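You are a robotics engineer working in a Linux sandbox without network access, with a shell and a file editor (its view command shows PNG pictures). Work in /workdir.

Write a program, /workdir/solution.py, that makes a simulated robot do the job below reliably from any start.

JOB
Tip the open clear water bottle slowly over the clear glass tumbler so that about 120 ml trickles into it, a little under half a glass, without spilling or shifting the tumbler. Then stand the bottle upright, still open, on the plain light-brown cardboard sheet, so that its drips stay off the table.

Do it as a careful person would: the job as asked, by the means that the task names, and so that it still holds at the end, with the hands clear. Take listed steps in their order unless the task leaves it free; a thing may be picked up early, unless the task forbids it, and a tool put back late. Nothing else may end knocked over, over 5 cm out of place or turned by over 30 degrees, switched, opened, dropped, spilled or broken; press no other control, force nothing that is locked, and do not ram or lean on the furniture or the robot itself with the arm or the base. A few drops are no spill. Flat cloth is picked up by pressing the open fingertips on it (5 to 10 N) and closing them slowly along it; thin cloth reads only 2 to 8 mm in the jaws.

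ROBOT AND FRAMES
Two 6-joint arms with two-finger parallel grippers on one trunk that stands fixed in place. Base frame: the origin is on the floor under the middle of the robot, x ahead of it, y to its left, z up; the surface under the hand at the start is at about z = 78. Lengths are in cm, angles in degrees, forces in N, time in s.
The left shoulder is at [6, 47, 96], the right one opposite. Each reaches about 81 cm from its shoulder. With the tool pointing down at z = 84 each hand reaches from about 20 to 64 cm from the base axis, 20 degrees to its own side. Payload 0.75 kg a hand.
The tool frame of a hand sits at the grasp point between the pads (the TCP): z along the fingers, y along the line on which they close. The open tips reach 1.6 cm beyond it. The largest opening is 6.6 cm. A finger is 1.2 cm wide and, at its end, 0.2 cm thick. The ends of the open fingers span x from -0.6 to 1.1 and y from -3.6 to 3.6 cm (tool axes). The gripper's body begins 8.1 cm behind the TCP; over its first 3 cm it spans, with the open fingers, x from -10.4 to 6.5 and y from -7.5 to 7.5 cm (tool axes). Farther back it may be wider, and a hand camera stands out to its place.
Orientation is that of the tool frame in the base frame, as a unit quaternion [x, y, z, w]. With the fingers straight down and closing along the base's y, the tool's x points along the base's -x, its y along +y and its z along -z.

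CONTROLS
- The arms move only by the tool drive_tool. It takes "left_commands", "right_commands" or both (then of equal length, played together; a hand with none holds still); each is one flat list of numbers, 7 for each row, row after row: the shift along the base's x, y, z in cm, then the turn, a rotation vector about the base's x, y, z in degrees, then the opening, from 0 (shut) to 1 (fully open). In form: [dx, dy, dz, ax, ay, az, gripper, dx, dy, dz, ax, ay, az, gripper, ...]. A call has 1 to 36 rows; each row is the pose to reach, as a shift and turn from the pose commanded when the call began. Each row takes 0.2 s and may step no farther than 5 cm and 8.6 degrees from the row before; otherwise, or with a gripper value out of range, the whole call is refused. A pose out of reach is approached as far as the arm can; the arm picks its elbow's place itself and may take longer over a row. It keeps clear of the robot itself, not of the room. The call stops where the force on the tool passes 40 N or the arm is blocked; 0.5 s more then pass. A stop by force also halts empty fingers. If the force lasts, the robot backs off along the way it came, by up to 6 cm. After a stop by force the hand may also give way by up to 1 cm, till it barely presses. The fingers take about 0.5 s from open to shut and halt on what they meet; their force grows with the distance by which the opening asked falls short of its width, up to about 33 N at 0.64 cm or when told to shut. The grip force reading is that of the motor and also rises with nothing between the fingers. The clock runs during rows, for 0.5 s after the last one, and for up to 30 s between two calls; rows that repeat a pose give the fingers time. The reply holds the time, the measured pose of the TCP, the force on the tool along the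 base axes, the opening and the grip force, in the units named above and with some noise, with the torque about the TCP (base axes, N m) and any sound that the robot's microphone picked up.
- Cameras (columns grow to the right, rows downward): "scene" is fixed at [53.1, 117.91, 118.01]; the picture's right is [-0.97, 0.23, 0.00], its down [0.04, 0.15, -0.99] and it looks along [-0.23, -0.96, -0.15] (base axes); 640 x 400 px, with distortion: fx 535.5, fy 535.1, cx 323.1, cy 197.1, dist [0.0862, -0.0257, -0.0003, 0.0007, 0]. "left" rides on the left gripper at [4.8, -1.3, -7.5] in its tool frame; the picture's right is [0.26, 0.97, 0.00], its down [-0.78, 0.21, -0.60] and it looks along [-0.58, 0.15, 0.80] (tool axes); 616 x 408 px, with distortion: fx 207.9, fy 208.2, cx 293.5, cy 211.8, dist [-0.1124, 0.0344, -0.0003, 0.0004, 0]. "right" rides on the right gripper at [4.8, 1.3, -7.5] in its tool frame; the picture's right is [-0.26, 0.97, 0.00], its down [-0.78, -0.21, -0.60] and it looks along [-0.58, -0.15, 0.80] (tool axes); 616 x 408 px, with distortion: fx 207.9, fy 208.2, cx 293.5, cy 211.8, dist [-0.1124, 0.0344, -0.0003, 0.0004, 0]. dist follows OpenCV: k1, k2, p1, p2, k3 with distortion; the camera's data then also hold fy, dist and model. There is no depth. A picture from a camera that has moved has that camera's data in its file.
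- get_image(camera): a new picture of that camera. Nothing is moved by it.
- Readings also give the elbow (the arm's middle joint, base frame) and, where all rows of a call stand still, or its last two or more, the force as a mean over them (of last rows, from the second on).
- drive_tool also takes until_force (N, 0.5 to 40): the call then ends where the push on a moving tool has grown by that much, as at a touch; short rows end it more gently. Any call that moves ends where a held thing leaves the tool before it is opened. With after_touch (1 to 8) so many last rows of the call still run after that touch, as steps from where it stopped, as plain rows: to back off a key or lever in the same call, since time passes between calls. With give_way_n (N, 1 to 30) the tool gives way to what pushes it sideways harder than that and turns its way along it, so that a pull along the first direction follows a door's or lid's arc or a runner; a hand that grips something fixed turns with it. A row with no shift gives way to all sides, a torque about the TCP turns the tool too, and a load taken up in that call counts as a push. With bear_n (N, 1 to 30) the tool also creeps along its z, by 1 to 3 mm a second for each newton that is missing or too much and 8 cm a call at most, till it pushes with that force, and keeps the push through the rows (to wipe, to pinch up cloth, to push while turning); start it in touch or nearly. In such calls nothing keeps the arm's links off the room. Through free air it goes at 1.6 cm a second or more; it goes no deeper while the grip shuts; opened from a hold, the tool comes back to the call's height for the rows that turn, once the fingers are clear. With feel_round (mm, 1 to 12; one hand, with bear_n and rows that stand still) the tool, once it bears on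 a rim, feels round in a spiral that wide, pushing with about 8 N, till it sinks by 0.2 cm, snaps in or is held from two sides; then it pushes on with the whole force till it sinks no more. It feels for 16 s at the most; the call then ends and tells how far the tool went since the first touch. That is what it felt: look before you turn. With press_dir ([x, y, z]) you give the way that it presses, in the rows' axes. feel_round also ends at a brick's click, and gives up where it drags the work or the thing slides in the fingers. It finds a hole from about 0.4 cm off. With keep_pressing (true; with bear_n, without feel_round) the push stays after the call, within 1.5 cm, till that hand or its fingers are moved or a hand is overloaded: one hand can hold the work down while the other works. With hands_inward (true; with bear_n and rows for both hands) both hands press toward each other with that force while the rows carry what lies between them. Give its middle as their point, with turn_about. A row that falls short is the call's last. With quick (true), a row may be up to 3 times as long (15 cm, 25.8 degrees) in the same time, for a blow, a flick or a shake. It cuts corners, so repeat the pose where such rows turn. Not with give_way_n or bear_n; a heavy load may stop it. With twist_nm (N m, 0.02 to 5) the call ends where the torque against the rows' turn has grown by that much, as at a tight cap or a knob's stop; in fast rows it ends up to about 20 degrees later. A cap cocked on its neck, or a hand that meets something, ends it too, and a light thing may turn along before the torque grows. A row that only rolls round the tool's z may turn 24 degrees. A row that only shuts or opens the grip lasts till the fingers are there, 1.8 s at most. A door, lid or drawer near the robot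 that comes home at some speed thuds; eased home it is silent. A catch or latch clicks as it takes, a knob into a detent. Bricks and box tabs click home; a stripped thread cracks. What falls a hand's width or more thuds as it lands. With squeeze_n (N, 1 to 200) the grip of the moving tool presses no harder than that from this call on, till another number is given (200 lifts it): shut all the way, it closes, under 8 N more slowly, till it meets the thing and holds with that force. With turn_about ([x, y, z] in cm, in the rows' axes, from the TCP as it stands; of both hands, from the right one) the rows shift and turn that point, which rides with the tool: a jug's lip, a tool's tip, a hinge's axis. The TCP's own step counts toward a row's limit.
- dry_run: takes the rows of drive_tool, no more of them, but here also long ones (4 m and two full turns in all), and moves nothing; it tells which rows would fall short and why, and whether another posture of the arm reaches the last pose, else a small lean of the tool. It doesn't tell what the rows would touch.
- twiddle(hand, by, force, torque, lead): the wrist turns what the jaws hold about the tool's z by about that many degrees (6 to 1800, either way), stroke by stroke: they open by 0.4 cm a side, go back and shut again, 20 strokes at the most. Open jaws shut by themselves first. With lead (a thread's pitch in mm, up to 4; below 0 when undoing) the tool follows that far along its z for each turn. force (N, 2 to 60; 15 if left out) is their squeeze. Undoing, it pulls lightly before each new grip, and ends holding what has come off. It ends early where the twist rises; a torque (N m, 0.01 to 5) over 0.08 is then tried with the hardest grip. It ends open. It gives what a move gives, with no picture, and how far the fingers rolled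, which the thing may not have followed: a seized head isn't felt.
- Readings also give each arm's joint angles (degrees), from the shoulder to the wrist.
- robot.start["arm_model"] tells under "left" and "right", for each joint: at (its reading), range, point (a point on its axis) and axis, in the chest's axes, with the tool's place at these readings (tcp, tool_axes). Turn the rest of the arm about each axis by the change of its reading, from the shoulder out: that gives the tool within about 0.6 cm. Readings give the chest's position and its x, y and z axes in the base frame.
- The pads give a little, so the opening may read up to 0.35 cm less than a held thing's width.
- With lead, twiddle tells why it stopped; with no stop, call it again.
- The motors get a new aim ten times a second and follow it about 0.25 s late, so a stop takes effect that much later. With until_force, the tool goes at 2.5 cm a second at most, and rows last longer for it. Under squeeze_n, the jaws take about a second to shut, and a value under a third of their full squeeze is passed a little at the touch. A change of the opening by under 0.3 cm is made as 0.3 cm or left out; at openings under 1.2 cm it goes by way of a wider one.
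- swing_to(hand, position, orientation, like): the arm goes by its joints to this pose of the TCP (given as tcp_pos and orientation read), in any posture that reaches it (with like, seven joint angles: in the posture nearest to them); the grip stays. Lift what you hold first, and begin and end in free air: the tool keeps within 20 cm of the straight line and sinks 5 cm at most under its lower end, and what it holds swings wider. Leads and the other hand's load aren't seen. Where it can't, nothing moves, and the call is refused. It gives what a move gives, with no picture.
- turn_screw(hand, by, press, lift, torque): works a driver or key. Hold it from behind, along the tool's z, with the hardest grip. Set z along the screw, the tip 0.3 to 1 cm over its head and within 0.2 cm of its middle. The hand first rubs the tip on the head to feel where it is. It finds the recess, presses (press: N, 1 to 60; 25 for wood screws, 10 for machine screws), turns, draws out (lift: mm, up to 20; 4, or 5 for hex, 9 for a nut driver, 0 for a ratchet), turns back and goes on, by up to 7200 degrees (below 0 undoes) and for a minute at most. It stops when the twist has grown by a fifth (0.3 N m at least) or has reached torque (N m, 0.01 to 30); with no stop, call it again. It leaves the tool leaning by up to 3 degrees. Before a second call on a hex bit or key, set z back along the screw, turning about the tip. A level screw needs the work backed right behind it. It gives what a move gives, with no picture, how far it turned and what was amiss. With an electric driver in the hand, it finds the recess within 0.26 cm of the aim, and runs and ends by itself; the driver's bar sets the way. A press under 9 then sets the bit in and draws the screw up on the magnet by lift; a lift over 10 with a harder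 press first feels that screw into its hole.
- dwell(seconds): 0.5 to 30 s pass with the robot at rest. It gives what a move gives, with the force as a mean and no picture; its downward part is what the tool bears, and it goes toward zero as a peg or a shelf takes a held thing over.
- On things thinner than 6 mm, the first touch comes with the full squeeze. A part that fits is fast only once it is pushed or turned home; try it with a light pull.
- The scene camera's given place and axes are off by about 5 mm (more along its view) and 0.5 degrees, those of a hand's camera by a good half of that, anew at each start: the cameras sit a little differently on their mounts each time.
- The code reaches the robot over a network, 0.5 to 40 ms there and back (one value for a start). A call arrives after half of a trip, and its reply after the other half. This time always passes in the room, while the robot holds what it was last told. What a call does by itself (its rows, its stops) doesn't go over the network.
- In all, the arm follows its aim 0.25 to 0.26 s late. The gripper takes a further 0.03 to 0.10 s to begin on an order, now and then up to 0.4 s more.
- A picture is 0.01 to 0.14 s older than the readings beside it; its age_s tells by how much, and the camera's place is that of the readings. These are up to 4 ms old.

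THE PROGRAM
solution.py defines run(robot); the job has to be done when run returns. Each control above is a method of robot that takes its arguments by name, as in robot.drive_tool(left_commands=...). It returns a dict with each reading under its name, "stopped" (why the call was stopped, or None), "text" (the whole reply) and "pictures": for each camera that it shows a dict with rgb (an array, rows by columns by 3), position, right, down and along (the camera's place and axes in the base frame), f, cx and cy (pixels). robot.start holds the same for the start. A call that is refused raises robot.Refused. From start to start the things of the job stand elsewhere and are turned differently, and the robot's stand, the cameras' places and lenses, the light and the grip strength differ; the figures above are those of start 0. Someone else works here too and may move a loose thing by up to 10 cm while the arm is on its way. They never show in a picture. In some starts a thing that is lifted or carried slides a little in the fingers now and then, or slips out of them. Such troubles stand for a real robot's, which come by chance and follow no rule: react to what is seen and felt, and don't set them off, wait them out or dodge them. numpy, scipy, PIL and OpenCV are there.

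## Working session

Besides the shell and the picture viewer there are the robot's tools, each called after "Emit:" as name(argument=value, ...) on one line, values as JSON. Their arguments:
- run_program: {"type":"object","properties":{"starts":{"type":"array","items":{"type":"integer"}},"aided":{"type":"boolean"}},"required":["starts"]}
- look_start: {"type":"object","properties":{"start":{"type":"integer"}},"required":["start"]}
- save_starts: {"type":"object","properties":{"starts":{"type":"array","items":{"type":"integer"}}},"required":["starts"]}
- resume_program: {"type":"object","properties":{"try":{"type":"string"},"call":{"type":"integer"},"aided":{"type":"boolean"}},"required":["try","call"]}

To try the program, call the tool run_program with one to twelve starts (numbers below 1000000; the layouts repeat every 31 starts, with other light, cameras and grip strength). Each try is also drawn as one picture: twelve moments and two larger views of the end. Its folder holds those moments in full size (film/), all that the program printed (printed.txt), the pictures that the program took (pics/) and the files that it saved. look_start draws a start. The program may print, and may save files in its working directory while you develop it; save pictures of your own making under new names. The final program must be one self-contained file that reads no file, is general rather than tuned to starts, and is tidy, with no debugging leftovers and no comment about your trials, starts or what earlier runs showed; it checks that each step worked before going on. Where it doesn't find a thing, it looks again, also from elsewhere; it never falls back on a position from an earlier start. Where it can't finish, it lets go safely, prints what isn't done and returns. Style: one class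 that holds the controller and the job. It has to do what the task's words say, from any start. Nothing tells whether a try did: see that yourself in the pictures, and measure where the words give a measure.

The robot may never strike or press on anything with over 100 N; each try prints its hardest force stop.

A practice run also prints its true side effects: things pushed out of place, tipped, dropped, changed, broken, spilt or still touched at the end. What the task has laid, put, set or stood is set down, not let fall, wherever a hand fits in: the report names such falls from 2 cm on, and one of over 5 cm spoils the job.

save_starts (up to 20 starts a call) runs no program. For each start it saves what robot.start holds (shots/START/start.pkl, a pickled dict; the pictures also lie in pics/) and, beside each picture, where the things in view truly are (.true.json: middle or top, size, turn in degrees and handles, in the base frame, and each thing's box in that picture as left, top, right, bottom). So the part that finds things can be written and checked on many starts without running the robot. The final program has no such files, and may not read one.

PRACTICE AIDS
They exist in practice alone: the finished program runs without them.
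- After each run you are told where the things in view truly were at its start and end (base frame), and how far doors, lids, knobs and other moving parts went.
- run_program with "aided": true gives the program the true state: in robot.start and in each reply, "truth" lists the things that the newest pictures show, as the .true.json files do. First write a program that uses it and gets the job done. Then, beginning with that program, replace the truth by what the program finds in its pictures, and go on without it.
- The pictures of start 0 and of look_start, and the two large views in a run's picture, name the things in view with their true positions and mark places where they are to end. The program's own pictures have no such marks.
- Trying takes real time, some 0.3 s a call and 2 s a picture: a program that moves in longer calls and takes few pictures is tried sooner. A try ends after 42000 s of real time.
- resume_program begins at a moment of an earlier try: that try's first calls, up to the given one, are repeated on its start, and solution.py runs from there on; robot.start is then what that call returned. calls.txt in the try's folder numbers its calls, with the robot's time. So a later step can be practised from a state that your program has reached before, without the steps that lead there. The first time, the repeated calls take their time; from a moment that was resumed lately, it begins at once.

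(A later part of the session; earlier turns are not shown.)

```bash
cd /workdir && cat build.sh && cat ed.py && wc -l src/*.py && cat src/a_head.py src/b_vision.py
```

```text
#!/bin/bash
# build.sh [dev file]
cd /workdir
if [ -z "$1" ]; then cat src/[a-z]_*.py > solution.py; else cat src/[a-z]_*.py devlib.py "$@" > solution.py; fi
python3 -c "import ast;ast.parse(open('solution.py').read())" && wc -l solution.py
def sub(path, old, new):
    path='/workdir/src/'+{'a':'a_head','b':'b_vision','c':'c_find','d':'d_plan','e':'e_job'}.get(path,path)+'.py'
    s=open(path).read(); assert s.count(old)==1,(path,old[:60],s.count(old)); open(path,'w').write(s.replace(old,new))
def cut(path, start, end, new):
    path='/workdir/src/'+{'a':'a_head','b':'b_vision','c':'c_find','d':'d_plan','e':'e_job'}.get(path,path)+'.py'
    s=open(path).read(); assert s.count(start)==1,(start,s.count(start)); a=s.index(start); b=s.index(end,a+1) if end else len(s); open(path,'w').write(s[:a]+new+s[b:])
  123 src/a_head.py
  215 src/b_vision.py
  251 src/c_find.py
  173 src/d_plan.py
  560 src/e_job.py
 1322 total
"""Pour about 120 ml from the water bottle into the tumbler, then stand the bottle on the cardboard.

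One hand takes the bottle from the side and tips it by rolling its wrist. The other hand's camera
watches the bottle's mouth and the water level. Lengths are in cm, angles in degrees, volumes in ml.
"""
from types import SimpleNamespace

import cv2
import numpy as np
from scipy import ndimage
from scipy.spatial.transform import Rotation

UP = np.array([0.0, 0.0, 1.0])
CIRCLE = np.array([[np.cos(a), np.sin(a), 0.0] for a in np.radians(np.arange(0, 360, 45))])
TABLE = 78.0
SIDES = {"left": 1, "right": -1}

# The bottle, from its foot up.
BOTTLE_RADIUS, BOTTLE_HEIGHT = 3.2, 21.3
LABEL_LOW, LABEL_HIGH = 6.25, 11.3
RING_RADIUS, RING_HEIGHT = 1.5, 19.95
MOUTH_RADIUS = 1.2

# The tumbler; its inside is a cone.
RIM_RADIUS, RIM_HEIGHT = 3.85, 9.2
FLOOR_RADIUS, FLOOR_HEIGHT = 3.34, 1.2
BASE_RADIUS = 3.37
INNER_RIM_RADIUS = 3.7

# The sheet. Tints are the logarithms of green and of blue over red; the sheet's is given over the wood's.
SHEET_HALF, SHEET_THICKNESS = np.array([11.5, 7.9]), 0.2
WOOD_TINT, SHEET_TINT = np.array([-0.31, -0.68]), np.array([0.14, 0.21])

# The arms.
UPPER_ARM, FOREARM, WRIST_TO_TCP, ELBOW_OFFSET = 30.6, 30.0, 20.0, 11.3
# Outline of a finger as its camera sees it: tool x, distance out from the pad, tool z.
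FINGER = np.array([[-0.77, 0.0, -2.0], [-0.06, 0.0, 1.6], [0.91, 0.0, 1.6], [1.35, 1.37, -1.0]])
# The hand as balls: tool x, y, z and radius.
HAND = np.array([[0, 3.6, 0, 1], [0, -3.6, 0, 1], [0, 5, -5, 2], [0, -5, -5, 2], [0, 6, -9.5, 2],
                 [0, -6, -9.5, 2], [4.5, 0, -8.5, 2], [-8, 0, -9.5, 3], [0, 0, -14, 4], [0, 0, -20, 4.5]])
BEAM_FRONT, BEAM_TOP = 18.0, 83.0  # the beam that carries the arms

# The way of doing the job.
AMOUNT, LEEWAY = 120.0, 10.0
GRIP_HEIGHT, GRIP_DEPTH, GRIP_PITCH, SQUEEZE = 9.5, 0.7, 12.0, 20.0
LOST_GAP = 4.3  # the fingers come closer than this only without the bottle's body between them
STAND_OFF = 14.0  # from here the hand goes straight in to the bottle
CARRY_HEIGHT = 5.0  # of the bottle's foot over the table
HIGH = 113.0  # the hand clears everything on the table at this height
READY_TILT, POUR_TILT, MAX_TILT = 60.0, 82.0, 92.0
LIP_BEFORE_MIDDLE, LIP_OVER_RIM = 0.5, 3.8  # at POUR_TILT
TRICKLE, STOPPING_TIME = 6.0, 1.0  # ml a second; how long the stream runs on when it is to stop

# Where to search, and the poses to search from: x, y to the hand's own side, z, yaw, pitch.
AREA = np.array([16.0, -48.0]), np.array([70.0, 40.0])
SURVEYS = [[(26, 17, 113, 0, 88), (29, 17, 117, -14, 62)],
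           [(24, 28, 113, -35, 92), (38, 12, 116, 0, 80), (36, 24, 115, -40, 60)],
           [(22, 12, 115, 20, 85), (30, 12, 116, 15, 55), (44, 20, 113, -20, 75)]]
PARKED = (27, 34, 115, -25, 70)

# The estimate: each arm's joint offsets, then x and y of each thing.
SLOTS = {"left": slice(0, 7), "right": slice(7, 14),
         "bottle": slice(14, 16), "tumbler": slice(16, 18), "sheet": slice(18, 20)}
JOINT_ERRORS = np.array([0.9, 1.0, 0.0, 1.2, 2.8, 2.0, 2.4])


class Failure(Exception):
    """A step of the job cannot be finished."""


class Slipped(Exception):
    """The bottle is no longer held well."""


# ---------------------------------------------------------------- geometry

def unit(v):
    return v / np.linalg.norm(v, axis=-1, keepdims=True)


def heading(angle):
    """The level unit vector with this azimuth."""
    return np.array([np.cos(np.radians(angle)), np.sin(np.radians(angle)), 0.0])


def azimuth(v):
    return np.degrees(np.arctan2(v[1], v[0]))


def at_height(point, z):
    return np.array([point[0], point[1], z])


def apart(a, b):
    """Distance of two points as seen from above."""
    return np.hypot(a[0] - b[0], a[1] - b[1])


def turn(vector):
    return Rotation.from_rotvec(vector, degrees=True).as_matrix()


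def turn_between(start, end):
    return Rotation.from_matrix(end @ start.T).as_rotvec(degrees=True)


def tilt(axis):
    return np.degrees(np.arccos(np.clip(axis[2], -1, 1)))


def tool_frame(yaw, pitch):
    """Tool axes for fingers that point along yaw and dip by pitch, with the camera below them."""
    along = heading(yaw) * np.cos(np.radians(pitch)) - UP * np.sin(np.radians(pitch))
    across = heading(yaw + 90)
    return np.stack([np.cross(across, along), across, along], axis=1)


def spokes(axis, toward, angles):
    """Unit vectors square to the axis, at these angles from the side that faces `toward`."""
    front = unit(toward - axis * (toward @ axis))
    angles = np.radians(angles)[:, None]
    return np.cos(angles) * front + np.sin(angles) * np.cross(axis, front)


# ---------------------------------------------------------------- pictures

def project(shot, points):
    """Pixels of points in the base frame; those behind the camera land outside the picture."""
    local = (points - shot.position) @ shot.axes.T
    xy = np.clip(local[..., :2] / np.maximum(local[..., 2:], 1e-3), -5, 5)
    r2 = (xy ** 2).sum(-1, keepdims=True)
    return xy * (1 + r2 * (shot.dist[0] + r2 * shot.dist[1])) * shot.focal + shot.centre


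def sample(image, pixels):
    pixels = np.asarray(pixels, np.float32)
    grid = pixels.reshape(len(pixels), -1, 2)
    values = cv2.remap(image, grid, None, cv2.INTER_LINEAR, borderMode=cv2.BORDER_REPLICATE)
    return values.reshape(pixels.shape[:-1] + image.shape[2:])


def finger_outline(side, gap):
    return np.stack([FINGER[:, 0], side * (gap / 2 + FINGER[:, 1]), FINGER[:, 2]], axis=1)


def make_shot(picture, mount, tcp, tool, gap=None):
    """A hand camera's picture as log colours, with its pose and the part that is clear of fingers."""
    shot = SimpleNamespace(
        tcp=tcp, tool=tool, position=tcp + tool @ mount.position, axes=mount.axes @ tool.T,
        focal=np.array([picture["f"], picture.get("fy", picture["f"])]),
        centre=np.array([picture["cx"], picture["cy"]]), dist=picture.get("dist", (0, 0)),
        colour=np.log(np.asarray(picture["rgb"], np.float32) + 12))
    free = np.zeros(shot.colour.shape[:2], np.uint8)
    free[2:-2, 2:-2] = 1
    for side in (-1, 1) if gap is not None else ():
        corners = project(shot, tcp + finger_outline(side, gap) @ tool.T)
        corners[[0, 3]] = corners[[1, 2]] + 900 * unit(corners[[0, 3]] - corners[[1, 2]])
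        cv2.fillPoly(free, [np.int32(corners)], 0)
        cv2.polylines(free, [np.int32(corners)], True, 0, 7)
    shot.free = free.astype(np.float32)
    return shot


def camera_axes(picture):
    return np.array([picture["right"], picture["down"], picture["along"]], float)


def find_mount(picture, tcp, tool, gap):
    """Where a camera sits on its hand, set right by the fingers that it sees."""
    mount = SimpleNamespace(axes=camera_axes(picture) @ tool, given=(picture["position"] - tcp) @ tool)
    mount.position = mount.given
    mount.position = mount.given - fit_fingers(make_shot(picture, mount, tcp, tool), gap)
    mount.view = make_shot(picture, mount, np.zeros(3), np.eye(3), gap)
    mount.margins = cv2.distanceTransform(np.uint8(mount.view.free), cv2.DIST_L2, 3)
    return mount


def darkness(colour):
    return -colour.mean(-1)


def greenness(colour):
    return colour[..., 1] - np.maximum(colour[..., 0], colour[..., 2])


def yellowness(colour):
    return np.maximum(colour[..., 1] - colour[..., 2] - np.abs(colour[..., 0] - colour[..., 1]), 0)


def whiteness(colour):
    return saturate(0.3 - np.ptp(colour, axis=-1), 0.1) * saturate(colour.mean(-1) - 4.3, 0.3)


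def greyness(colour):
    """Rises from wood to water, glass and paper."""
    return colour[..., 2] - colour[..., 0]


STEP = 0.5  # pixels between the samples across an outline


def rise(values, blur):
    """Height of a step up along the second axis."""
    return ndimage.gaussian_filter1d(values, blur / STEP, 1, order=1, mode="nearest") * 2.5 * blur / STEP


def ridge(values, half_width):
    """How far a value stands out over both its neighbours along the second axis."""
    smooth = ndimage.gaussian_filter1d(values, max(0.5, half_width / 4) / STEP, 1, mode="nearest")
    k = int(round(half_width / STEP))
    padded = np.pad(smooth, ((0, 0), (k, k)), mode="edge")
    return smooth - np.maximum(padded[:, :-2 * k], padded[:, 2 * k:])


def saturate(values, half):
    values = np.maximum(values, 0)
    return values / (values + half)


def curve(points, inward, cue, weight=1.0):
    """A piece of outline; `cue` rates colour profiles that run across it toward `inward`."""
    return SimpleNamespace(points=points, inward=inward, cue=cue, weight=weight)


def across(shot, piece):
    pixels = project(shot, piece.points)
    normals = unit(np.gradient(pixels, axis=0)[:, ::-1] * [1, -1] + 1e-9)
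    inward = project(shot, piece.points + 0.05 * piece.inward) - pixels
    return pixels, normals * np.where((normals * inward).sum(1) < 0, -1, 1)[:, None]


def responses(shot, piece, reach):
    """Cue values across a piece of outline, and where they can be seen."""
    pixels, normals = across(shot, piece)
    offsets = np.arange(-reach, reach + STEP / 2, STEP)
    spots = pixels[:, None] + offsets[:, None] * normals[:, None]
    return piece.cue(sample(shot.colour, spots)), sample(shot.free, spots) > 0.99


def align(shot, outline, spread, prior=0.02):
    """Find the parameters at which outline(parameters) lies best on the picture.

    A cross-entropy search, from blurred cues to sharp ones, around zero and within about
    `spread`. Gives the parameters and, for each piece, its mean cue and the share of it in view.
    """
    rng = np.random.default_rng(0)
    spread = np.asarray(spread, float)
    best = np.zeros(len(spread))
    for scope in (1.0, 0.35, 0.12):
        pieces = outline(best * spread)
        pixels, normals = (np.vstack(part) for part in zip(*(across(shot, p) for p in pieces)))
        moved = [np.vstack([p.points for p in outline((best + 0.01 * e) * spread)])
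                 for e in np.eye(len(best))]
        slopes = np.stack([((project(shot, m) - pixels) * normals).sum(1) / 0.01 for m in moved])
        sway = np.linalg.norm(slopes, axis=0)
        reach = int(np.clip(2.5 * scope * np.median(sway), 4, 70)) + 8
        table = []
        for piece in pieces:
            values, seen = responses(shot, piece, reach)
            table.append(np.where(seen, values, 0.15) * piece.weight / len(values))
        table = np.vstack(table) / sum(p.weight for p in pieces)
        mean, cover = np.zeros(len(best)), np.eye(len(best)) * scope ** 2
        for blur in np.geomspace(max(0.35 * scope * np.median(sway), 0.5), 0.4, 10):
            soft = ndimage.gaussian_filter1d(table, blur / STEP, 1, mode="nearest")
            tries = rng.multivariate_normal(mean, cover, 900)
            index = np.clip((tries @ slopes + reach) / STEP + 0.5, 0, table.shape[1] - 1).astype(int)
            score = soft[np.arange(len(soft)), index].sum(1)
            score -= prior / (1 + blur) * ((best + tries) ** 2).sum(1) / 2
            elite = tries[np.argsort(score)[-60:]]
            mean, cover = elite.mean(0), 1.5 * np.cov(elite.T).reshape(cover.shape) + 0.1 * cover
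        best = best + mean
    match, in_view = [], []
    for piece in outline(best * spread):
        values, seen = responses(shot, piece, 12)
        middle = values.shape[1] // 2
        seen = seen[:, middle]
        match.append(values[seen, middle - 1:middle + 2].max(1).mean() if seen.any() else 0.0)
        in_view.append(seen.mean())
    return best * spread, np.array(match), np.array(in_view)


def lean(axis, angles):
    """The axis turned by two small angles about directions square to it."""
    return turn(angles @ spokes(axis, np.array([0.3, 0.2, -0.1]) + np.cross(axis, UP), [0, 90])) @ axis


def fit_fingers(shot, gap):
    """How far the fingers appear from where they should, in the tool's axes."""
    def cue(profiles):
        return saturate(rise(darkness(profiles), 1.2), 0.4)

    def outline(shift):
        pieces = []
        for side in (-1, 1):
            corners = shot.tcp + (finger_outline(side, gap) + shift) @ shot.tool.T
            for start, end in zip(corners[:-1], corners[1:]):
                points = start + np.linspace(0.1, 0.9, 12)[:, None] * (end - start)
                pieces.append(curve(points, unit(corners.mean(0) - points), cue))
        return pieces

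    return align(shot, outline, [0.35] * 3)[0]


def ring_outline(shot, centre, axis, span):
    """The yellow ring at the bottle's neck, to `span` degrees either side of its near point.

    From below it is dark amber, and the bottle's shoulder hides its far half.
    """
    view = shot.position - centre
    from_below = unit(view) @ axis < -0.4
    half_width = np.clip(0.35 * shot.focal[0] / np.linalg.norm(view), 2.5, 6)

    def cue(profiles):
        return saturate(ridge(-greyness(profiles) / 2 if from_below else yellowness(profiles), half_width), 0.12)

    circle = spokes(axis, view, np.linspace(-1, 1, 36) * (min(span, 85) if from_below else span))
    return curve(centre + RING_RADIUS * circle, -circle, cue)


def bottle_outline(shot, foot, axis, waist=BOTTLE_RADIUS):
    """The label's two green borders and two sides, and the ring."""
    view = shot.position - foot
    distance = np.linalg.norm(view - axis * (view @ axis))
    flank = np.degrees(np.arccos(min(BOTTLE_RADIUS / distance, 0.9)))
    arc = BOTTLE_RADIUS * spokes(axis, view, np.linspace(-0.9, 0.9, 30) * flank)

    def border(profiles):
        return saturate(rise(greenness(profiles), 1.2), 0.1)

    def side(profiles):
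        return saturate(np.linalg.norm(rise(profiles, 1.0), axis=-1), 0.25)

    pieces = [curve(foot + LABEL_LOW * axis + arc, axis, border),
              curve(foot + LABEL_HIGH * axis + arc, -axis, border)]
    heights = np.linspace(LABEL_LOW + 0.1, LABEL_HIGH - 0.1, 24)[:, None]
    for spoke in spokes(axis, view, [-flank, flank]):
        pieces.append(curve(foot + heights * axis + waist * spoke, -spoke, side, 0.8))
    return pieces + [ring_outline(shot, foot + RING_HEIGHT * axis, axis, 130)]
```

```bash
cd /workdir && cat src/c_find.py
```

```text
def tumbler_outline(shot, foot, axis):
    """The dark rim, the greyish floor and the near edge of the base."""
    view = shot.position - foot
    zoom = shot.focal[0] / np.linalg.norm(view - RIM_HEIGHT * axis)

    def rim(profiles):
        return saturate(ridge(darkness(profiles), np.clip(0.3 * zoom, 2.0, 4)), 0.15)

    def floor(profiles):
        return saturate(rise(greyness(profiles), 1.5), 0.08)

    circle = spokes(axis, view, np.linspace(-175, 175, 60))
    return [curve(foot + RIM_HEIGHT * axis + RIM_RADIUS * circle, -circle, rim, 1.5),
            curve(foot + FLOOR_HEIGHT * axis + FLOOR_RADIUS * circle, -circle, floor),
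            curve(foot + BASE_RADIUS * circle[20:40], -circle[20:40], floor, 0.4)]


def fit_standing(shot, outline, foot, axis, pivot, shift, angle):
    """A round thing near a guessed pose, which may be off by `shift` and by `angle` about `pivot`."""
    def pose(x):
        leaning = lean(axis, x[3:])
        return foot + x[:3] + pivot * (axis - leaning), leaning

    x, match, in_view = align(shot, lambda x: outline(shot, *pose(x)), [shift] * 3 + [angle] * 2)
    found_foot, found_axis = pose(x)
    return SimpleNamespace(foot=found_foot, axis=found_axis, match=match, in_view=in_view)


def table_grid(low, high, pitch):
    x, y = np.meshgrid(np.arange(low[0], high[0], pitch), np.arange(low[1], high[1], pitch), indexing="ij")
    return np.stack([x, y, np.full_like(x, TABLE)], axis=-1)


def peaks(score, spacing, count):
    """Indices of the highest local maxima of a map."""
    tops = np.argwhere((score == ndimage.maximum_filter(score, spacing)) & (score > 0))
    return [tuple(top) for top in tops[np.argsort(-score[tuple(tops.T)])[:count]]]


def rim_candidates(shot, low, high, count=4):
    """Spots over which a dark circle of about the rim's size shows at the rim's height."""
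    pitch, margin = 0.2, 5.5
    spots = table_grid(low - margin, high + margin, pitch)
    pixels = project(shot, spots + RIM_HEIGHT * UP)
    plan = cv2.GaussianBlur(sample(darkness(shot.colour), pixels), (0, 0), 0.7)
    free = sample(shot.free, pixels)

    def shifted(image, offset):
        matrix = np.float32([[1, 0, -offset[1] / pitch], [0, 1, -offset[0] / pitch]])
        return cv2.warpAffine(image, matrix, image.shape[::-1], borderMode=cv2.BORDER_REPLICATE)

    radii = RIM_RADIUS * np.array([0.86, 0.93, 1.0, 1.07, 1.15])
    score = np.zeros((len(radii),) + plan.shape, np.float32)
    for angle in range(0, 180, 10):
        way = heading(angle)
        line = plan - np.maximum(shifted(plan, 0.6 * way), shifted(plan, -0.6 * way))
        line = cv2.dilate(saturate(line, 0.12) * free, np.ones((2, 2)))
        for total, radius in zip(score, radii):
            total += shifted(line, radius * way) + shifted(line, -radius * way)
    return [spots[top] for top in peaks(score.max(0), 15, count)]


def bottle_candidates(shot, low, high, count=5):
    """Spots over which a yellow ring shows at the neck's height and green at the label's."""
    def stripes(image, half):
        thin = cv2.morphologyEx(cv2.GaussianBlur(image, (0, 0), 0.7), cv2.MORPH_TOPHAT, np.ones((13, 13)))
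        return saturate(thin, half) * shot.free

    def along(image, blur, height, points):
        soft = cv2.GaussianBlur(cv2.dilate(image, np.ones((blur, blur))), (0, 0), blur / 3)
        return sample(soft, project(shot, spots[:, :, None] + height * UP + points)).mean(-1)

    spots = table_grid(low, high, 0.5)
    front = unit((shot.position - spots) * [1, 1, 0])[:, :, None]
    angles = np.radians(np.linspace(-60, 60, 7))[:, None]
    arc = BOTTLE_RADIUS * (np.cos(angles) * front + np.sin(angles) * np.cross(UP, front))
    colour = cv2.GaussianBlur(shot.colour, (0, 0), 0.7)
    green = saturate(greenness(colour), 0.08) * shot.free
    white = whiteness(colour) * shot.free
    ring = along(stripes(yellowness(shot.colour), 0.25), 5, RING_HEIGHT,
                 RING_RADIUS * spokes(UP, heading(0), np.arange(0, 360, 30)))
    label = (along(green, 7, LABEL_LOW, arc) + along(green, 7, LABEL_HIGH, arc)
             + along(white, 5, LABEL_HIGH - 1.5, arc))
    return [spots[top] for top in peaks(label * ring ** 2, 9, count)]


def sighting(fit, height, depth_noise, quality):
    """Add to a fit its best-known point, which lies at `height` on its axis, and how good it is."""
    fit.height, fit.point = height, fit.foot + height * fit.axis
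    fit.depth_noise, fit.quality = depth_noise, quality * (tilt(fit.axis) < 14)
    return fit


def best_fit(fits, least):
    best = max(fits, key=lambda fit: fit.quality, default=None)
    return best if best is not None and best.quality >= least else None


def fit_bottle(shot, foot, axis, shift, angle):
    fit = fit_standing(shot, bottle_outline, foot, axis, (LABEL_LOW + LABEL_HIGH) / 2, shift, angle)
    lower, upper, *sides, ring = fit.match * fit.in_view
    fit.label = np.cbrt(lower * upper * np.mean(sides))
    band = BOTTLE_RADIUS * spokes(fit.axis, shot.position - fit.foot, np.linspace(-60, 60, 25))
    white = whiteness(sample(shot.colour, project(shot, fit.foot + 9.5 * fit.axis + band))).mean()
    return sighting(fit, 12.0, 6e-4, np.cbrt(lower * np.mean(sides) * ring) * min(white / 0.4, 1.0))


def fit_grip(shot, grip, gap):
    """The held bottle's foot and axis in the tool's frame; it may have slid and swung on the pads."""
    pad = grip.foot - grip.axis * (grip.foot @ grip.axis)

    def pose(x, slide):
        swing = turn([0, x[3], x[4]])
        return pad + x[:3] + swing @ (grip.foot - pad + slide * grip.axis), swing @ grip.axis

    def outline(foot, axis):
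        return bottle_outline(shot, shot.tcp + shot.tool @ foot, shot.tool @ axis, (gap / 2 + BOTTLE_RADIUS) / 2)

    fits = []
    for slide, spread in ((0.0, [0.25, 0.1, 0.15, 1.5, 0.7]), (0.0, [0.8, 0.2, 0.4, 5, 1.2]), (-1.5, [0.8, 0.2, 0.4, 5, 1.2])):
        x, match, in_view = align(shot, lambda x: outline(*pose(x, slide)), spread)
        lower, upper, _, _, ring = np.maximum(match * in_view, 0.05)
        foot, axis = pose(x, slide)
        fits.append(SimpleNamespace(foot=foot, axis=axis, quality=np.cbrt(lower * upper * ring), match=match))
    return best_fit(fits, 0.2)


def fit_tumbler(shot, foot, shift):
    fit = fit_standing(shot, tumbler_outline, foot, UP, RIM_HEIGHT, shift, 4.0)
    rim, floor, _ = fit.match * fit.in_view
    return sighting(fit, RIM_HEIGHT, 2.5e-4, rim ** 0.75 * min(floor, 0.5) ** 0.25)


def confirm_tumbler(shot, foot):
    """The tumbler, if it is where it is expected; there a fainter rim will do."""
    fit = fit_tumbler(shot, foot, 1.5)
    rim, floor, base = fit.match * fit.in_view
    clear = fit.quality > 0.34 or (fit.quality > 0.2 and min(floor, base) > 0.35)
    return fit if clear and apart(fit.foot, foot) < 2.5 else None


def find_tumbler(shot, low, high):
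    return best_fit([fit_tumbler(shot, spot, 1.5) for spot in rim_candidates(shot, low, high)], 0.36)


def find_bottle(shot, low, high):
    return best_fit([fit_bottle(shot, spot, UP, 1.5, 4.0) for spot in bottle_candidates(shot, low, high)], 0.42)


def sheet_outline(centre, axes):
    def edge(profiles):
        return np.sqrt(saturate(rise(profiles[..., 1], 1.2), 0.15)
                       * saturate(rise(profiles[..., 1] - profiles[..., 0], 1.8), 0.06))

    corners = centre + np.array([[1, 1], [1, -1], [-1, -1], [-1, 1]]) * SHEET_HALF @ axes[:, :2].T
    return [curve(np.linspace(start, end, 32)[1:-1], unit(2 * centre - start - end), edge)
            for start, end in zip(corners, np.roll(corners, 1, axis=0))]


def find_sheet(shot, low, high):
    """The rectangle that is a little paler and less red than the wood round it."""
    pitch, margin = 0.5, 16
    spots = table_grid(low - margin, high + margin, pitch)
    pixels = project(shot, spots)
    colour, free = sample(shot.colour, pixels), sample(shot.free, pixels)
    tint = colour[..., 1:] - colour[..., :1]
    wooden = (free > 0.9) & (np.abs(tint - WOOD_TINT) < [0.15, 0.25]).all(-1)
    if wooden.sum() < 400:
        return None
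    off = (tint - np.quantile(tint[wooden], 0.35, axis=0) - SHEET_TINT) / [0.07, 0.13]
    evidence = np.float32((np.exp(-(off ** 2).sum(-1) / 2) - 0.4) * free)
    window = table_grid([-margin] * 2, [margin + pitch] * 2, pitch)
    options = []
    for yaw in range(0, 180, 6):
        outside = (np.abs(window @ turn(yaw * UP)[:, :2]) - SHEET_HALF).max(-1)
        kernel = np.float32(outside < 0) - np.float32((outside >= 0) & (outside < 2.5))
        score = cv2.filter2D(evidence, -1, kernel / (outside < 0).sum(), borderType=cv2.BORDER_CONSTANT)
        score[((spots[..., :2] < low) | (spots[..., :2] > high)).any(-1)] = 0
        options.append((score.max(), yaw, np.unravel_index(score.argmax(), score.shape)))
    likeness, yaw, top = max(options)
    if likeness < 0.25:
        return None

    def pose(x):
        return spots[top] + x[:3], turn(x[3:]) @ turn(yaw * UP)

    x, match, in_view = align(shot, lambda x: sheet_outline(*pose(x)), [1.5, 1.5, 1.5, 3, 3, 4])
    centre, axes = pose(x)
    edges = np.sort(match * in_view)
    fit = SimpleNamespace(foot=centre - SHEET_THICKNESS * UP, axis=axes[:, 2], yaw=azimuth(axes[:, 0]))
    return best_fit([sighting(fit, SHEET_THICKNESS, 2.5e-4, np.sqrt(edges[1] * edges.mean()))], 0.3)


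FINDERS = {"bottle": find_bottle, "tumbler": find_tumbler, "sheet": find_sheet}


def fit_ring(shot, centre, axis):
    """The middle of the yellow ring at the neck near a guess, and how well it shows."""
    def outline(shift):
        return [ring_outline(shot, centre + shift, axis, 175)]

    shift, match, in_view = align(shot, outline, [1.0] * 3, prior=0.04)
    return centre + shift, match[0] * in_view[0]


def inner_radius(height):
    return np.interp(height, [FLOOR_HEIGHT, RIM_HEIGHT], [FLOOR_RADIUS, INNER_RIM_RADIUS])


def volume_at(level):
    radius = inner_radius(level)
    return np.pi * (level - FLOOR_HEIGHT) * (FLOOR_RADIUS ** 2 + FLOOR_RADIUS * radius + radius ** 2) / 3


def water_level(shot, tumbler, low, high):
    """The height between low and high at which the water's top shows best, and how clearly.

    The top's near edge is a sharp change of colour; beyond its far edge the grey ends.
    """
    levels = np.arange(0.0, RIM_HEIGHT, 0.05)
    front = spokes(tumbler.axis, shot.position - tumbler.foot, np.linspace(-55, 55, 41))
    walls = np.stack([front, -front])[:, None] * inner_radius(levels)[:, None, None]
    colours = sample(shot.colour, project(shot, tumbler.foot + levels[:, None, None] * tumbler.axis + walls))
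    steps = -7.5 * ndimage.gaussian_filter1d(colours, 3, axis=1, order=1, mode="nearest")
    near, far = np.sort(steps, axis=2)[:, :, 8:-8].mean(2)
    clarity = np.sqrt(np.linalg.norm(near, axis=-1) * ndimage.maximum_filter1d(greyness(far), 11).clip(0))
    clarity *= (clarity == ndimage.maximum_filter1d(clarity, 7)) & (levels >= low) & (levels <= high)
    return levels[clarity.argmax()], clarity.max()


def floor_greyness(shot, tumbler):
    """Rises with the first drops on the tumbler's floor."""
    rings = np.linspace(0.2, 0.9, 8)[:, None, None] * spokes(tumbler.axis, heading(0), np.arange(0, 360, 10))
    floor = tumbler.foot + FLOOR_HEIGHT * tumbler.axis + FLOOR_RADIUS * rings
    return greyness(sample(shot.colour, project(shot, floor))).mean()


def sight_weights(ray, depth_noise):
    """Rows that turn an error of a sighted point into units of its noise, across and along the ray."""
    distance = np.linalg.norm(ray)
    return np.vstack([spokes(unit(ray), UP, [0, 90]) / (0.1 + 0.005 * distance),
                      unit(ray) / (0.1 + depth_noise * distance ** 2)])


def agreeing(sightings):
    """The best group of (shot, fit) pairs that put a thing at the same place, best first."""
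    groups = [[s for s in sightings if apart(s[1].point, fit.point) < 8] for _, fit in sightings]
    group = max(groups, key=lambda group: sum(fit.quality ** 2 for _, fit in group), default=[])
    return sorted(group, key=lambda s: -s[1].quality)
```

```bash
cd /workdir && cat src/d_plan.py && cat dev1.py && cat vis.py
```

```text
# ---------------------------------------------------------------- planning

def arm_joints(shoulder, position, rotation):
    """Waist, shoulder, elbow and the three wrist angles for a pose, and the wrist's distance."""
    wrist = position - WRIST_TO_TCP * rotation[:, 2] - shoulder
    span = np.linalg.norm(wrist)
    rise_angle = np.degrees(np.arcsin(wrist[2] / span))
    half_bend = np.degrees(np.arccos(min(span / (UPPER_ARM + FOREARM), 1.0)))
    dip = half_bend - rise_angle
    upper = 90 - rise_angle - half_bend - ELBOW_OFFSET
    m = tool_frame(azimuth(wrist), dip).T @ rotation
    side = 1.0 if m[0, 2] >= 0 else -1.0
    wrist_angles = np.degrees([np.arctan2(side * m[1, 2], side * m[0, 2]),
                               side * np.arccos(np.clip(m[2, 2], -1, 1)),
                               np.arctan2(side * m[2, 1], -side * m[2, 0])])
    return np.r_[azimuth(wrist), upper, 90 + dip - upper, wrist_angles], span


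def strain(shoulder, position, rotation, bend):
    """How awkward a pose is with the wrist bent down (bend 1) or up (-1); over 5 it won't do."""
    angles, span = arm_joints(shoulder, position, rotation)
    closeness = apart(position - WRIST_TO_TCP * rotation[:, 2], shoulder)
    excesses = [(span - 51) / 3.5, (span - 58) / 0.7, (26 - closeness) / 4.5, (min(angles[1], 75) - 62) / 5,
                (18 - bend * angles[4]) / 7, (abs(angles[4]) - 85) / 8,
                (abs(angles[3]) - 70) / 8, (abs(angles[5]) - 150) / 9]
    return sum(max(0.0, e) ** 2 for e in excesses)


def crowding(position, rotation, tumbler, balls=HAND):
    """How near the hand comes to the tumbler and the robot's beam; over 5 it won't do."""
    centres = position + balls[:, :3] @ rotation.T
    gaps = [np.hypot(np.maximum(np.hypot(*(centres - tumbler).T[:2]) - RIM_RADIUS, 0),
                     np.maximum(centres[:, 2] - TABLE - RIM_HEIGHT, 0)),
            np.hypot(np.maximum(centres[:, 0] - BEAM_FRONT, 0), np.maximum(centres[:, 2] - BEAM_TOP, 0)) + 2]
    return sum(max(0.0, 4.0 - (gap - balls[:, 3]).min()) ** 2 for gap in gaps)


def between(start, end, shares):
    """Poses on the straight way from one pose to another."""
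    twist = turn_between(start[1], end[1])
    return [(start[0] + s * (end[0] - start[0]), turn(s * twist) @ start[1]) for s in shares]


def side_approach(shoulder, foot, tumbler, back):
    """The best direction from which to hold a bottle that stands at foot, and its cost."""
    def cost(yaw):
        rotation = tool_frame(yaw, GRIP_PITCH)
        spots = [foot + GRIP_HEIGHT * UP - d * heading(yaw) for d in np.linspace(-GRIP_DEPTH, back, 4)]
        return (max(strain(shoulder, p, rotation, -1) for p in spots)
                + max(crowding(p, rotation, tumbler) for p in spots) + ((yaw - radial) / 70) ** 2)

    radial = azimuth(foot - shoulder)
    return min((cost(yaw), yaw) for yaw in radial + np.arange(-80, 81, 10))


def usual_grip():
    """The bottle's foot and axis in the tool's frame when it is held as planned."""
    rotation = tool_frame(0, GRIP_PITCH)
    return SimpleNamespace(foot=(-GRIP_HEIGHT * UP - GRIP_DEPTH * heading(0)) @ rotation, axis=UP @ rotation)


def grip_of(shot, fit):
    return SimpleNamespace(foot=(fit.foot - shot.tcp) @ shot.tool, axis=fit.axis @ shot.tool)


def grip_is_good(grip):
    usual = usual_grip()
    slide = grip.foot - usual.foot + GRIP_HEIGHT * (grip.axis - usual.axis)
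    return np.linalg.norm(slide) < 2.5 and grip.axis @ usual.axis > np.cos(np.radians(15))


def lip_of(foot, axis):
    """The lowest point of the bottle's mouth."""
    return foot + BOTTLE_HEIGHT * axis - MOUTH_RADIUS * unit(UP - axis * axis[2] + 1e-9)


def rolled(upright, grip, sense, angle):
    """The tool rolled about its fingers till the bottle is tipped by angle, to the left for sense 1."""
    rolls = np.arange(0.0, 125.0, 5.0)
    tilts = [tilt(upright @ turn([0, 0, -sense * roll]) @ grip.axis) for roll in rolls]
    return upright @ turn([0, 0, -sense * np.interp(angle, tilts[3:], rolls[3:])])


def pour_position(upright, grip, sense, rim):
    """Where the TCP has to stay for the lip to pass over the middle of the rim."""
    rotation = rolled(upright, grip, sense, POUR_TILT)
    axis = rotation @ grip.axis
    goal = rim + LIP_OVER_RIM * UP - LIP_BEFORE_MIDDLE * unit(at_height(axis, 0))
    return goal - lip_of(rotation @ grip.foot, axis)


def plan_pour(shoulder, grip, sense, tumbler):
    """The best direction from which to hold the bottle for pouring, and its cost."""
    def cost(yaw):
        upright = tool_frame(yaw, GRIP_PITCH)
        position = pour_position(upright, grip, sense, at_height(tumbler, TABLE + RIM_HEIGHT))
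        poses = [(at_height(position, TABLE + GRIP_HEIGHT + CARRY_HEIGHT), upright),
                 (position, rolled(upright, grip, sense, MAX_TILT))]
        return max(strain(shoulder, *pose, -1) for pose in poses) + ((yaw - radial) / 70) ** 2

    radial = azimuth(tumbler - shoulder)
    return min((cost(yaw), yaw) for yaw in radial + np.arange(-60, 61, 5))


def plan_place(shoulder, centre, sheet_yaw, tumbler):
    """The best spot on the sheet and direction for standing the bottle there, and their cost."""
    room = SHEET_HALF - BOTTLE_RADIUS - 1.8
    sides = np.stack([heading(sheet_yaw), heading(sheet_yaw + 90)])
    inward = sides @ unit(at_height(shoulder - centre, 0))
    options = []
    for way in (-5, -2.5, 0, 2, 4, 6, 9, 16):
        spot = centre + np.clip(way * inward, -room, room) @ sides
        cost, yaw = side_approach(shoulder, spot, tumbler, 7.0)
        options.append((cost + (apart(spot, centre) / 4) ** 2, spot, yaw))
    return min(options, key=lambda option: option[0])


def plan_carry(shoulder, start, end, grip, tumbler):
    """Poses by which the upright bottle gets past the tumbler: straight on, or by way of one more."""
    bottle = [np.r_[grip.foot + h * grip.axis, BOTTLE_RADIUS] for h in (1, 5, 9)]
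    balls = np.vstack([HAND, bottle])

    def cost(stops):
        poses = [pose for a, b in zip([start] + stops, stops) for pose in between(a, b, np.arange(1, 7) / 7)]
        return (max(crowding(*pose, tumbler, balls) for pose in poses)
                + max(strain(shoulder, *pose, -1) for pose in poses) / 2)

    if cost([end]) < 0.5:
        return [end]
    (middle, rotation), = between(start, end, [0.5])
    detours = [d * heading(a) for d in (6, 12, 18) for a in range(0, 360, 30)] + [12 * UP]
    options = [(cost([end]), [end])]
    for detour in detours:
        stops = [(middle + detour, rotation), end]
        options.append((cost(stops) + np.linalg.norm(detour) / 25 + detour[2] / 6, stops))
    return min(options, key=lambda option: option[0])[1]


def plan_look(shoulder, mount, points, target, distance, elevation, toward=None, lowest=0.0):
    """A tool pose that has all points in clear view, from about this far off the target and this
    steeply, and if given in about the direction `toward`. The TCP stays above `lowest`."""
    options = []
    radial = azimuth(target - shoulder)
    toward = radial if toward is None else toward
    for bearing in radial + np.arange(-40, 41, 20):
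        for extra in (0, 2, 4, 7, 10, 14, 19, 25):
            camera = target + (distance + extra) * (np.tan(np.radians(elevation)) * UP - heading(bearing))
            camera[2] = max(camera[2], lowest + 4)
            wish = (extra / 4) ** 2 + ((bearing - toward) / 30) ** 2
            for swerve in (-8, 0, 8):
                for pitch in range(30, 100, 6):
                    rotation = tool_frame(bearing + swerve, pitch)
                    position = camera - rotation @ mount.position
                    margin = sample(mount.margins, project(mount.view, (points - position) @ rotation)[None]).min()
                    if margin > 0:
                        cost = wish + (max(24 - margin, 0) / 8) ** 2 + strain(shoulder, position, rotation, 1)
                        options.append((cost, position, rotation))
    if not options:
        raise Failure("no place to watch from")
    return min(options, key=lambda option: option[0])[1:]


def joint_lines(model, angles):
    """Direction and a point of each joint's axis at these readings, in the chest's axes."""
    rotation, origin = np.eye(3), np.zeros(3)
    axes, points = [], []
    for at, angle, axis, point in zip(model["at"], angles, model["axis"], model["point"]):
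        axes.append(rotation @ axis)
        points.append(rotation @ point + origin)
        step = turn((angle - at) * axes[-1])
        rotation, origin = step @ rotation, step @ (origin - points[-1]) + points[-1]
    return np.array(axes), np.array(points)
def true_err(r,P):
    return ' '.join(f"{n[0]}{(P.place(n)-r.true(m))[:2]}" for n,m in [('bottle','water bottle'),('tumbler','tumbler'),('sheet','packing board')] if m in r.truth)
class Dev(Pourer):
    def __init__(s,r):
        Pourer.__init__(s,r); r.log[0]['mounts']={h:dict(axes=m.axes,given=m.given,position=m.position) for h,m in s.mounts.items()}
        for n in 'survey choose_hand reach_for_bottle close_in measure_grip take_bottle carry come_alongside aim trickle pour set_down stand_bottle back_off locate spot set_fingers stands_on_sheet put_away withdraw'.split(): s.wrap(n)
    def say(s,*a):
        t=' '.join(str(x) for x in a); s.robot.log[-1].setdefault('say',[]).append(t); open('say.txt','a').write(f"[{len(s.robot.log)-1} {s.reading['time_s']}] {t}\n")
    def wrap(s,n):
        f=getattr(s,n)
        def g(*a,**k):
            try: v=f(*a,**k)
            except (Slipped,Failure) as e: s.say(n,'RAISED',type(e).__name__,e); raise
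            r=s.robot; b=r.truth.get('water bottle',{})
            o=f"{n} {[x for x in a if isinstance(x,str)] or ''} -> {v if not isinstance(v,SimpleNamespace) else 'ok'} {s.hand}"
            if n in('survey','spot'): o+=' '+true_err(r,s)+(f" at {s.place(a[1])[:2]}" if n=='spot' else '')
            elif s.grip is not None and s.hand:
                ft,ax=s.held_bottle(); u=usual_grip()
                o+=f" gap {s.gap(s.hand)} grip {s.grip.foot+9.5*s.grip.axis} {np.degrees(np.cross(u.axis,s.grip.axis))} mid {ft+10.65*ax} tilt {tilt(ax):.1f}"
            if n in('measure_grip','close_in','stand_bottle'): o+=f" TRUE {b.get('centre')} {b.get('tilt')}"
            if n=='trickle': o+=f" level {s.level:.2f} vol {volume_at(s.level):.0f}"
            if n=='come_alongside' and v: s.robot.log[-1]['scene']=(v.tumbler.foot,v.tumbler.axis); o+=f" match {v.tumbler.match}"
            s.say(o); return v
        setattr(s,n,g)
    def look(s,h):
        sh=Pourer.look(s,h); d=s.robot.log[-1]; d['shot']=(sh.tcp,sh.tool); d['state']=s.state.copy(); d['grip']=None if s.grip is None else (s.grip.foot,s.grip.axis); d['hand']=s.hand
        d['held']=None if s.grip is None else s.held_bottle(); return sh
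    def send(s,rows,**k):
        try: v=Pourer.send(s,rows,**k)
        finally:
            s.robot.log[-1]['pose']={h:s.pose(h) for h in SIDES}
            if s.reading['stopped']: s.say('STOP',list(rows),s.reading['stopped'][:150])
        return v
    def move(s,goals,*a,**k):
        v=Pourer.move(s,goals,*a,**k)
        if not v: s.say('SHORT',{h:round(s.way_to(h,g),1) for h,g in goals.items()},s.robot.log[-1]['where'][4:])
        return v
    def trace(s,shot,scene,wet,rate,shows):
        ft,ax=s.held_bottle(); b=s.robot.truth.get('water bottle',{})
        s.say(f"  tilt {tilt(ax):.1f} ({b.get('tilt')}) wet {wet:.3f} level {s.level:.2f} {shows} free {np.array(water_level(shot,scene.tumbler,1.5,8))} vol {volume_at(s.level):.0f} rate {rate:.1f} lip {lip_of(ft,ax)+scene.offset-scene.tumbler.point} off {scene.offset}")
def job(r):
    P=Dev(r)
    try: P.run()
    finally: print(P.hand,'t',P.reading['time_s'],'calls',len(r.log),'stops',sum(bool(d.get('stopped')) for d in r.log))
def run(robot): dev_run(robot,job)
import glob,pickle,json
for f in sorted(glob.glob('/workdir/src/[abcd]_*.py')): exec(compile(open(f).read(),f,'exec'))
np.set_printoptions(precision=2,suppress=True,linewidth=200)
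def mount_of(start,h):
    p=start['pictures'][h]; R=Rotation.from_quat(start[h+'_orientation']).as_matrix()
    return SimpleNamespace(axes=np.array([p['right'],p['down'],p['along']])@R,position=R.T@(p['position']-np.array(start[h+'_tcp_pos'])),shift=np.zeros(3))
def draw(shot,pieces,k=1,box=None,txt='',col=(0,0,255)):
    im=np.uint8(np.clip(np.exp(shot.colour)-12,0,255)*(.6+.4*shot.free[...,None]))[:,:,::-1]
    if box is None: box=(0,0,im.shape[1],im.shape[0])
    x0,y0,w,h=[int(v) for v in box]
    im=cv2.warpAffine(im,np.array([[k,0,-k*x0],[0,k,-k*y0]],float),(int(w*k),int(h*k)),flags=cv2.INTER_CUBIC)
    for p in pieces:
        for u in project(shot,p.points if hasattr(p,'points') else p): cv2.circle(im,tuple(np.int32((u-[x0,y0])*k*8)),6,col,-1,cv2.LINE_AA,3)
    cv2.putText(im,txt,(3,13),0,.45,(0,255,255),1,cv2.LINE_AA); return im
def grid(ims,cols,out='/workdir/view/a.png'):
    ims=list(ims)
    while len(ims)%cols: ims.append(ims[0]*0)
    cv2.imwrite(out,np.vstack([np.hstack(ims[i:i+cols]) for i in range(0,len(ims),cols)]))
import os
class Run:
    def __init__(s,name):
        s.dir=name if '/' in name else '/workdir/runs/'+name; s.name=os.path.basename(s.dir); s.start=int(s.name.split('start')[1])
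        s.log=pickle.load(open(s.dir+'/log.pkl','rb')); s.mounts={}
        s.pics=[]; last=s.log[0]; truth={}
        for i,d in enumerate(s.log):
            if 'left_tcp_pos' in d: last=d
            truth={**truth,**d.get('truth',{})}; d['T']=truth; d['last']=last
            if d['call']=='get_image': s.pics.append((i,d['kw']['camera']))
    def picture(s,i,h):
        fs=sorted((f[:-4] for f in glob.glob(s.dir+'/pics/*.png') if not os.path.basename(f).startswith('000')),key=lambda f:int(os.path.basename(f).split('_')[0]))
        f=fs[len(fs)-len(s.pics)+s.pics.index((i,h))]; assert f.endswith(h),(f,h)
        p=json.load(open(f+'.json')); p['rgb']=cv2.imread(f+'.png')[:,:,::-1]
        for k in ('position','right','down','along'): p[k]=np.array(p[k])
        return p
    def mount(s,h):
        if h not in s.mounts:
            i=[i for i,c in s.pics if c==h][0]; d=dict(s.log[i]['last']); d['pictures']={h:s.picture(i,h)}
            s.mounts[h]=find_mount(d['pictures'][h],np.array(d[h+'_tcp_pos']),Rotation.from_quat(d[h+'_orientation']).as_matrix(),d[h+'_finger_gap'])
        return s.mounts[h]
    def shot(s,i):
        h=s.log[i]['kw']['camera']; p=s.picture(i,h); m=s.mount(h); tool=camera_axes(p).T@m.axes; tcp=p['position']-tool@m.given
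        if 'shot' in s.log[i]: tcp,tool=s.log[i]['shot']; m=SimpleNamespace(**s.log[0]['mounts'][h])
        sh=make_shot(p,m,tcp,tool,s.log[i]['last'][h+'_finger_gap']); sh.hand=h; sh.T=s.log[i]['T']; sh.i=i; return sh
    def true(s,name,i=-1): return at_height(s.log[i]['T'][name]['centre'],78.)
def runs(pat): return [Run(d) for d in sorted(glob.glob('/workdir/runs/'+pat),key=lambda d:(d.split('_start')[0],int(d.split('start')[1]))) if os.path.exists(d+'/log.pkl')]
def ring_pts(c,r,n=40): return c+r*spokes(UP,heading(0),np.linspace(0,360,n))
```

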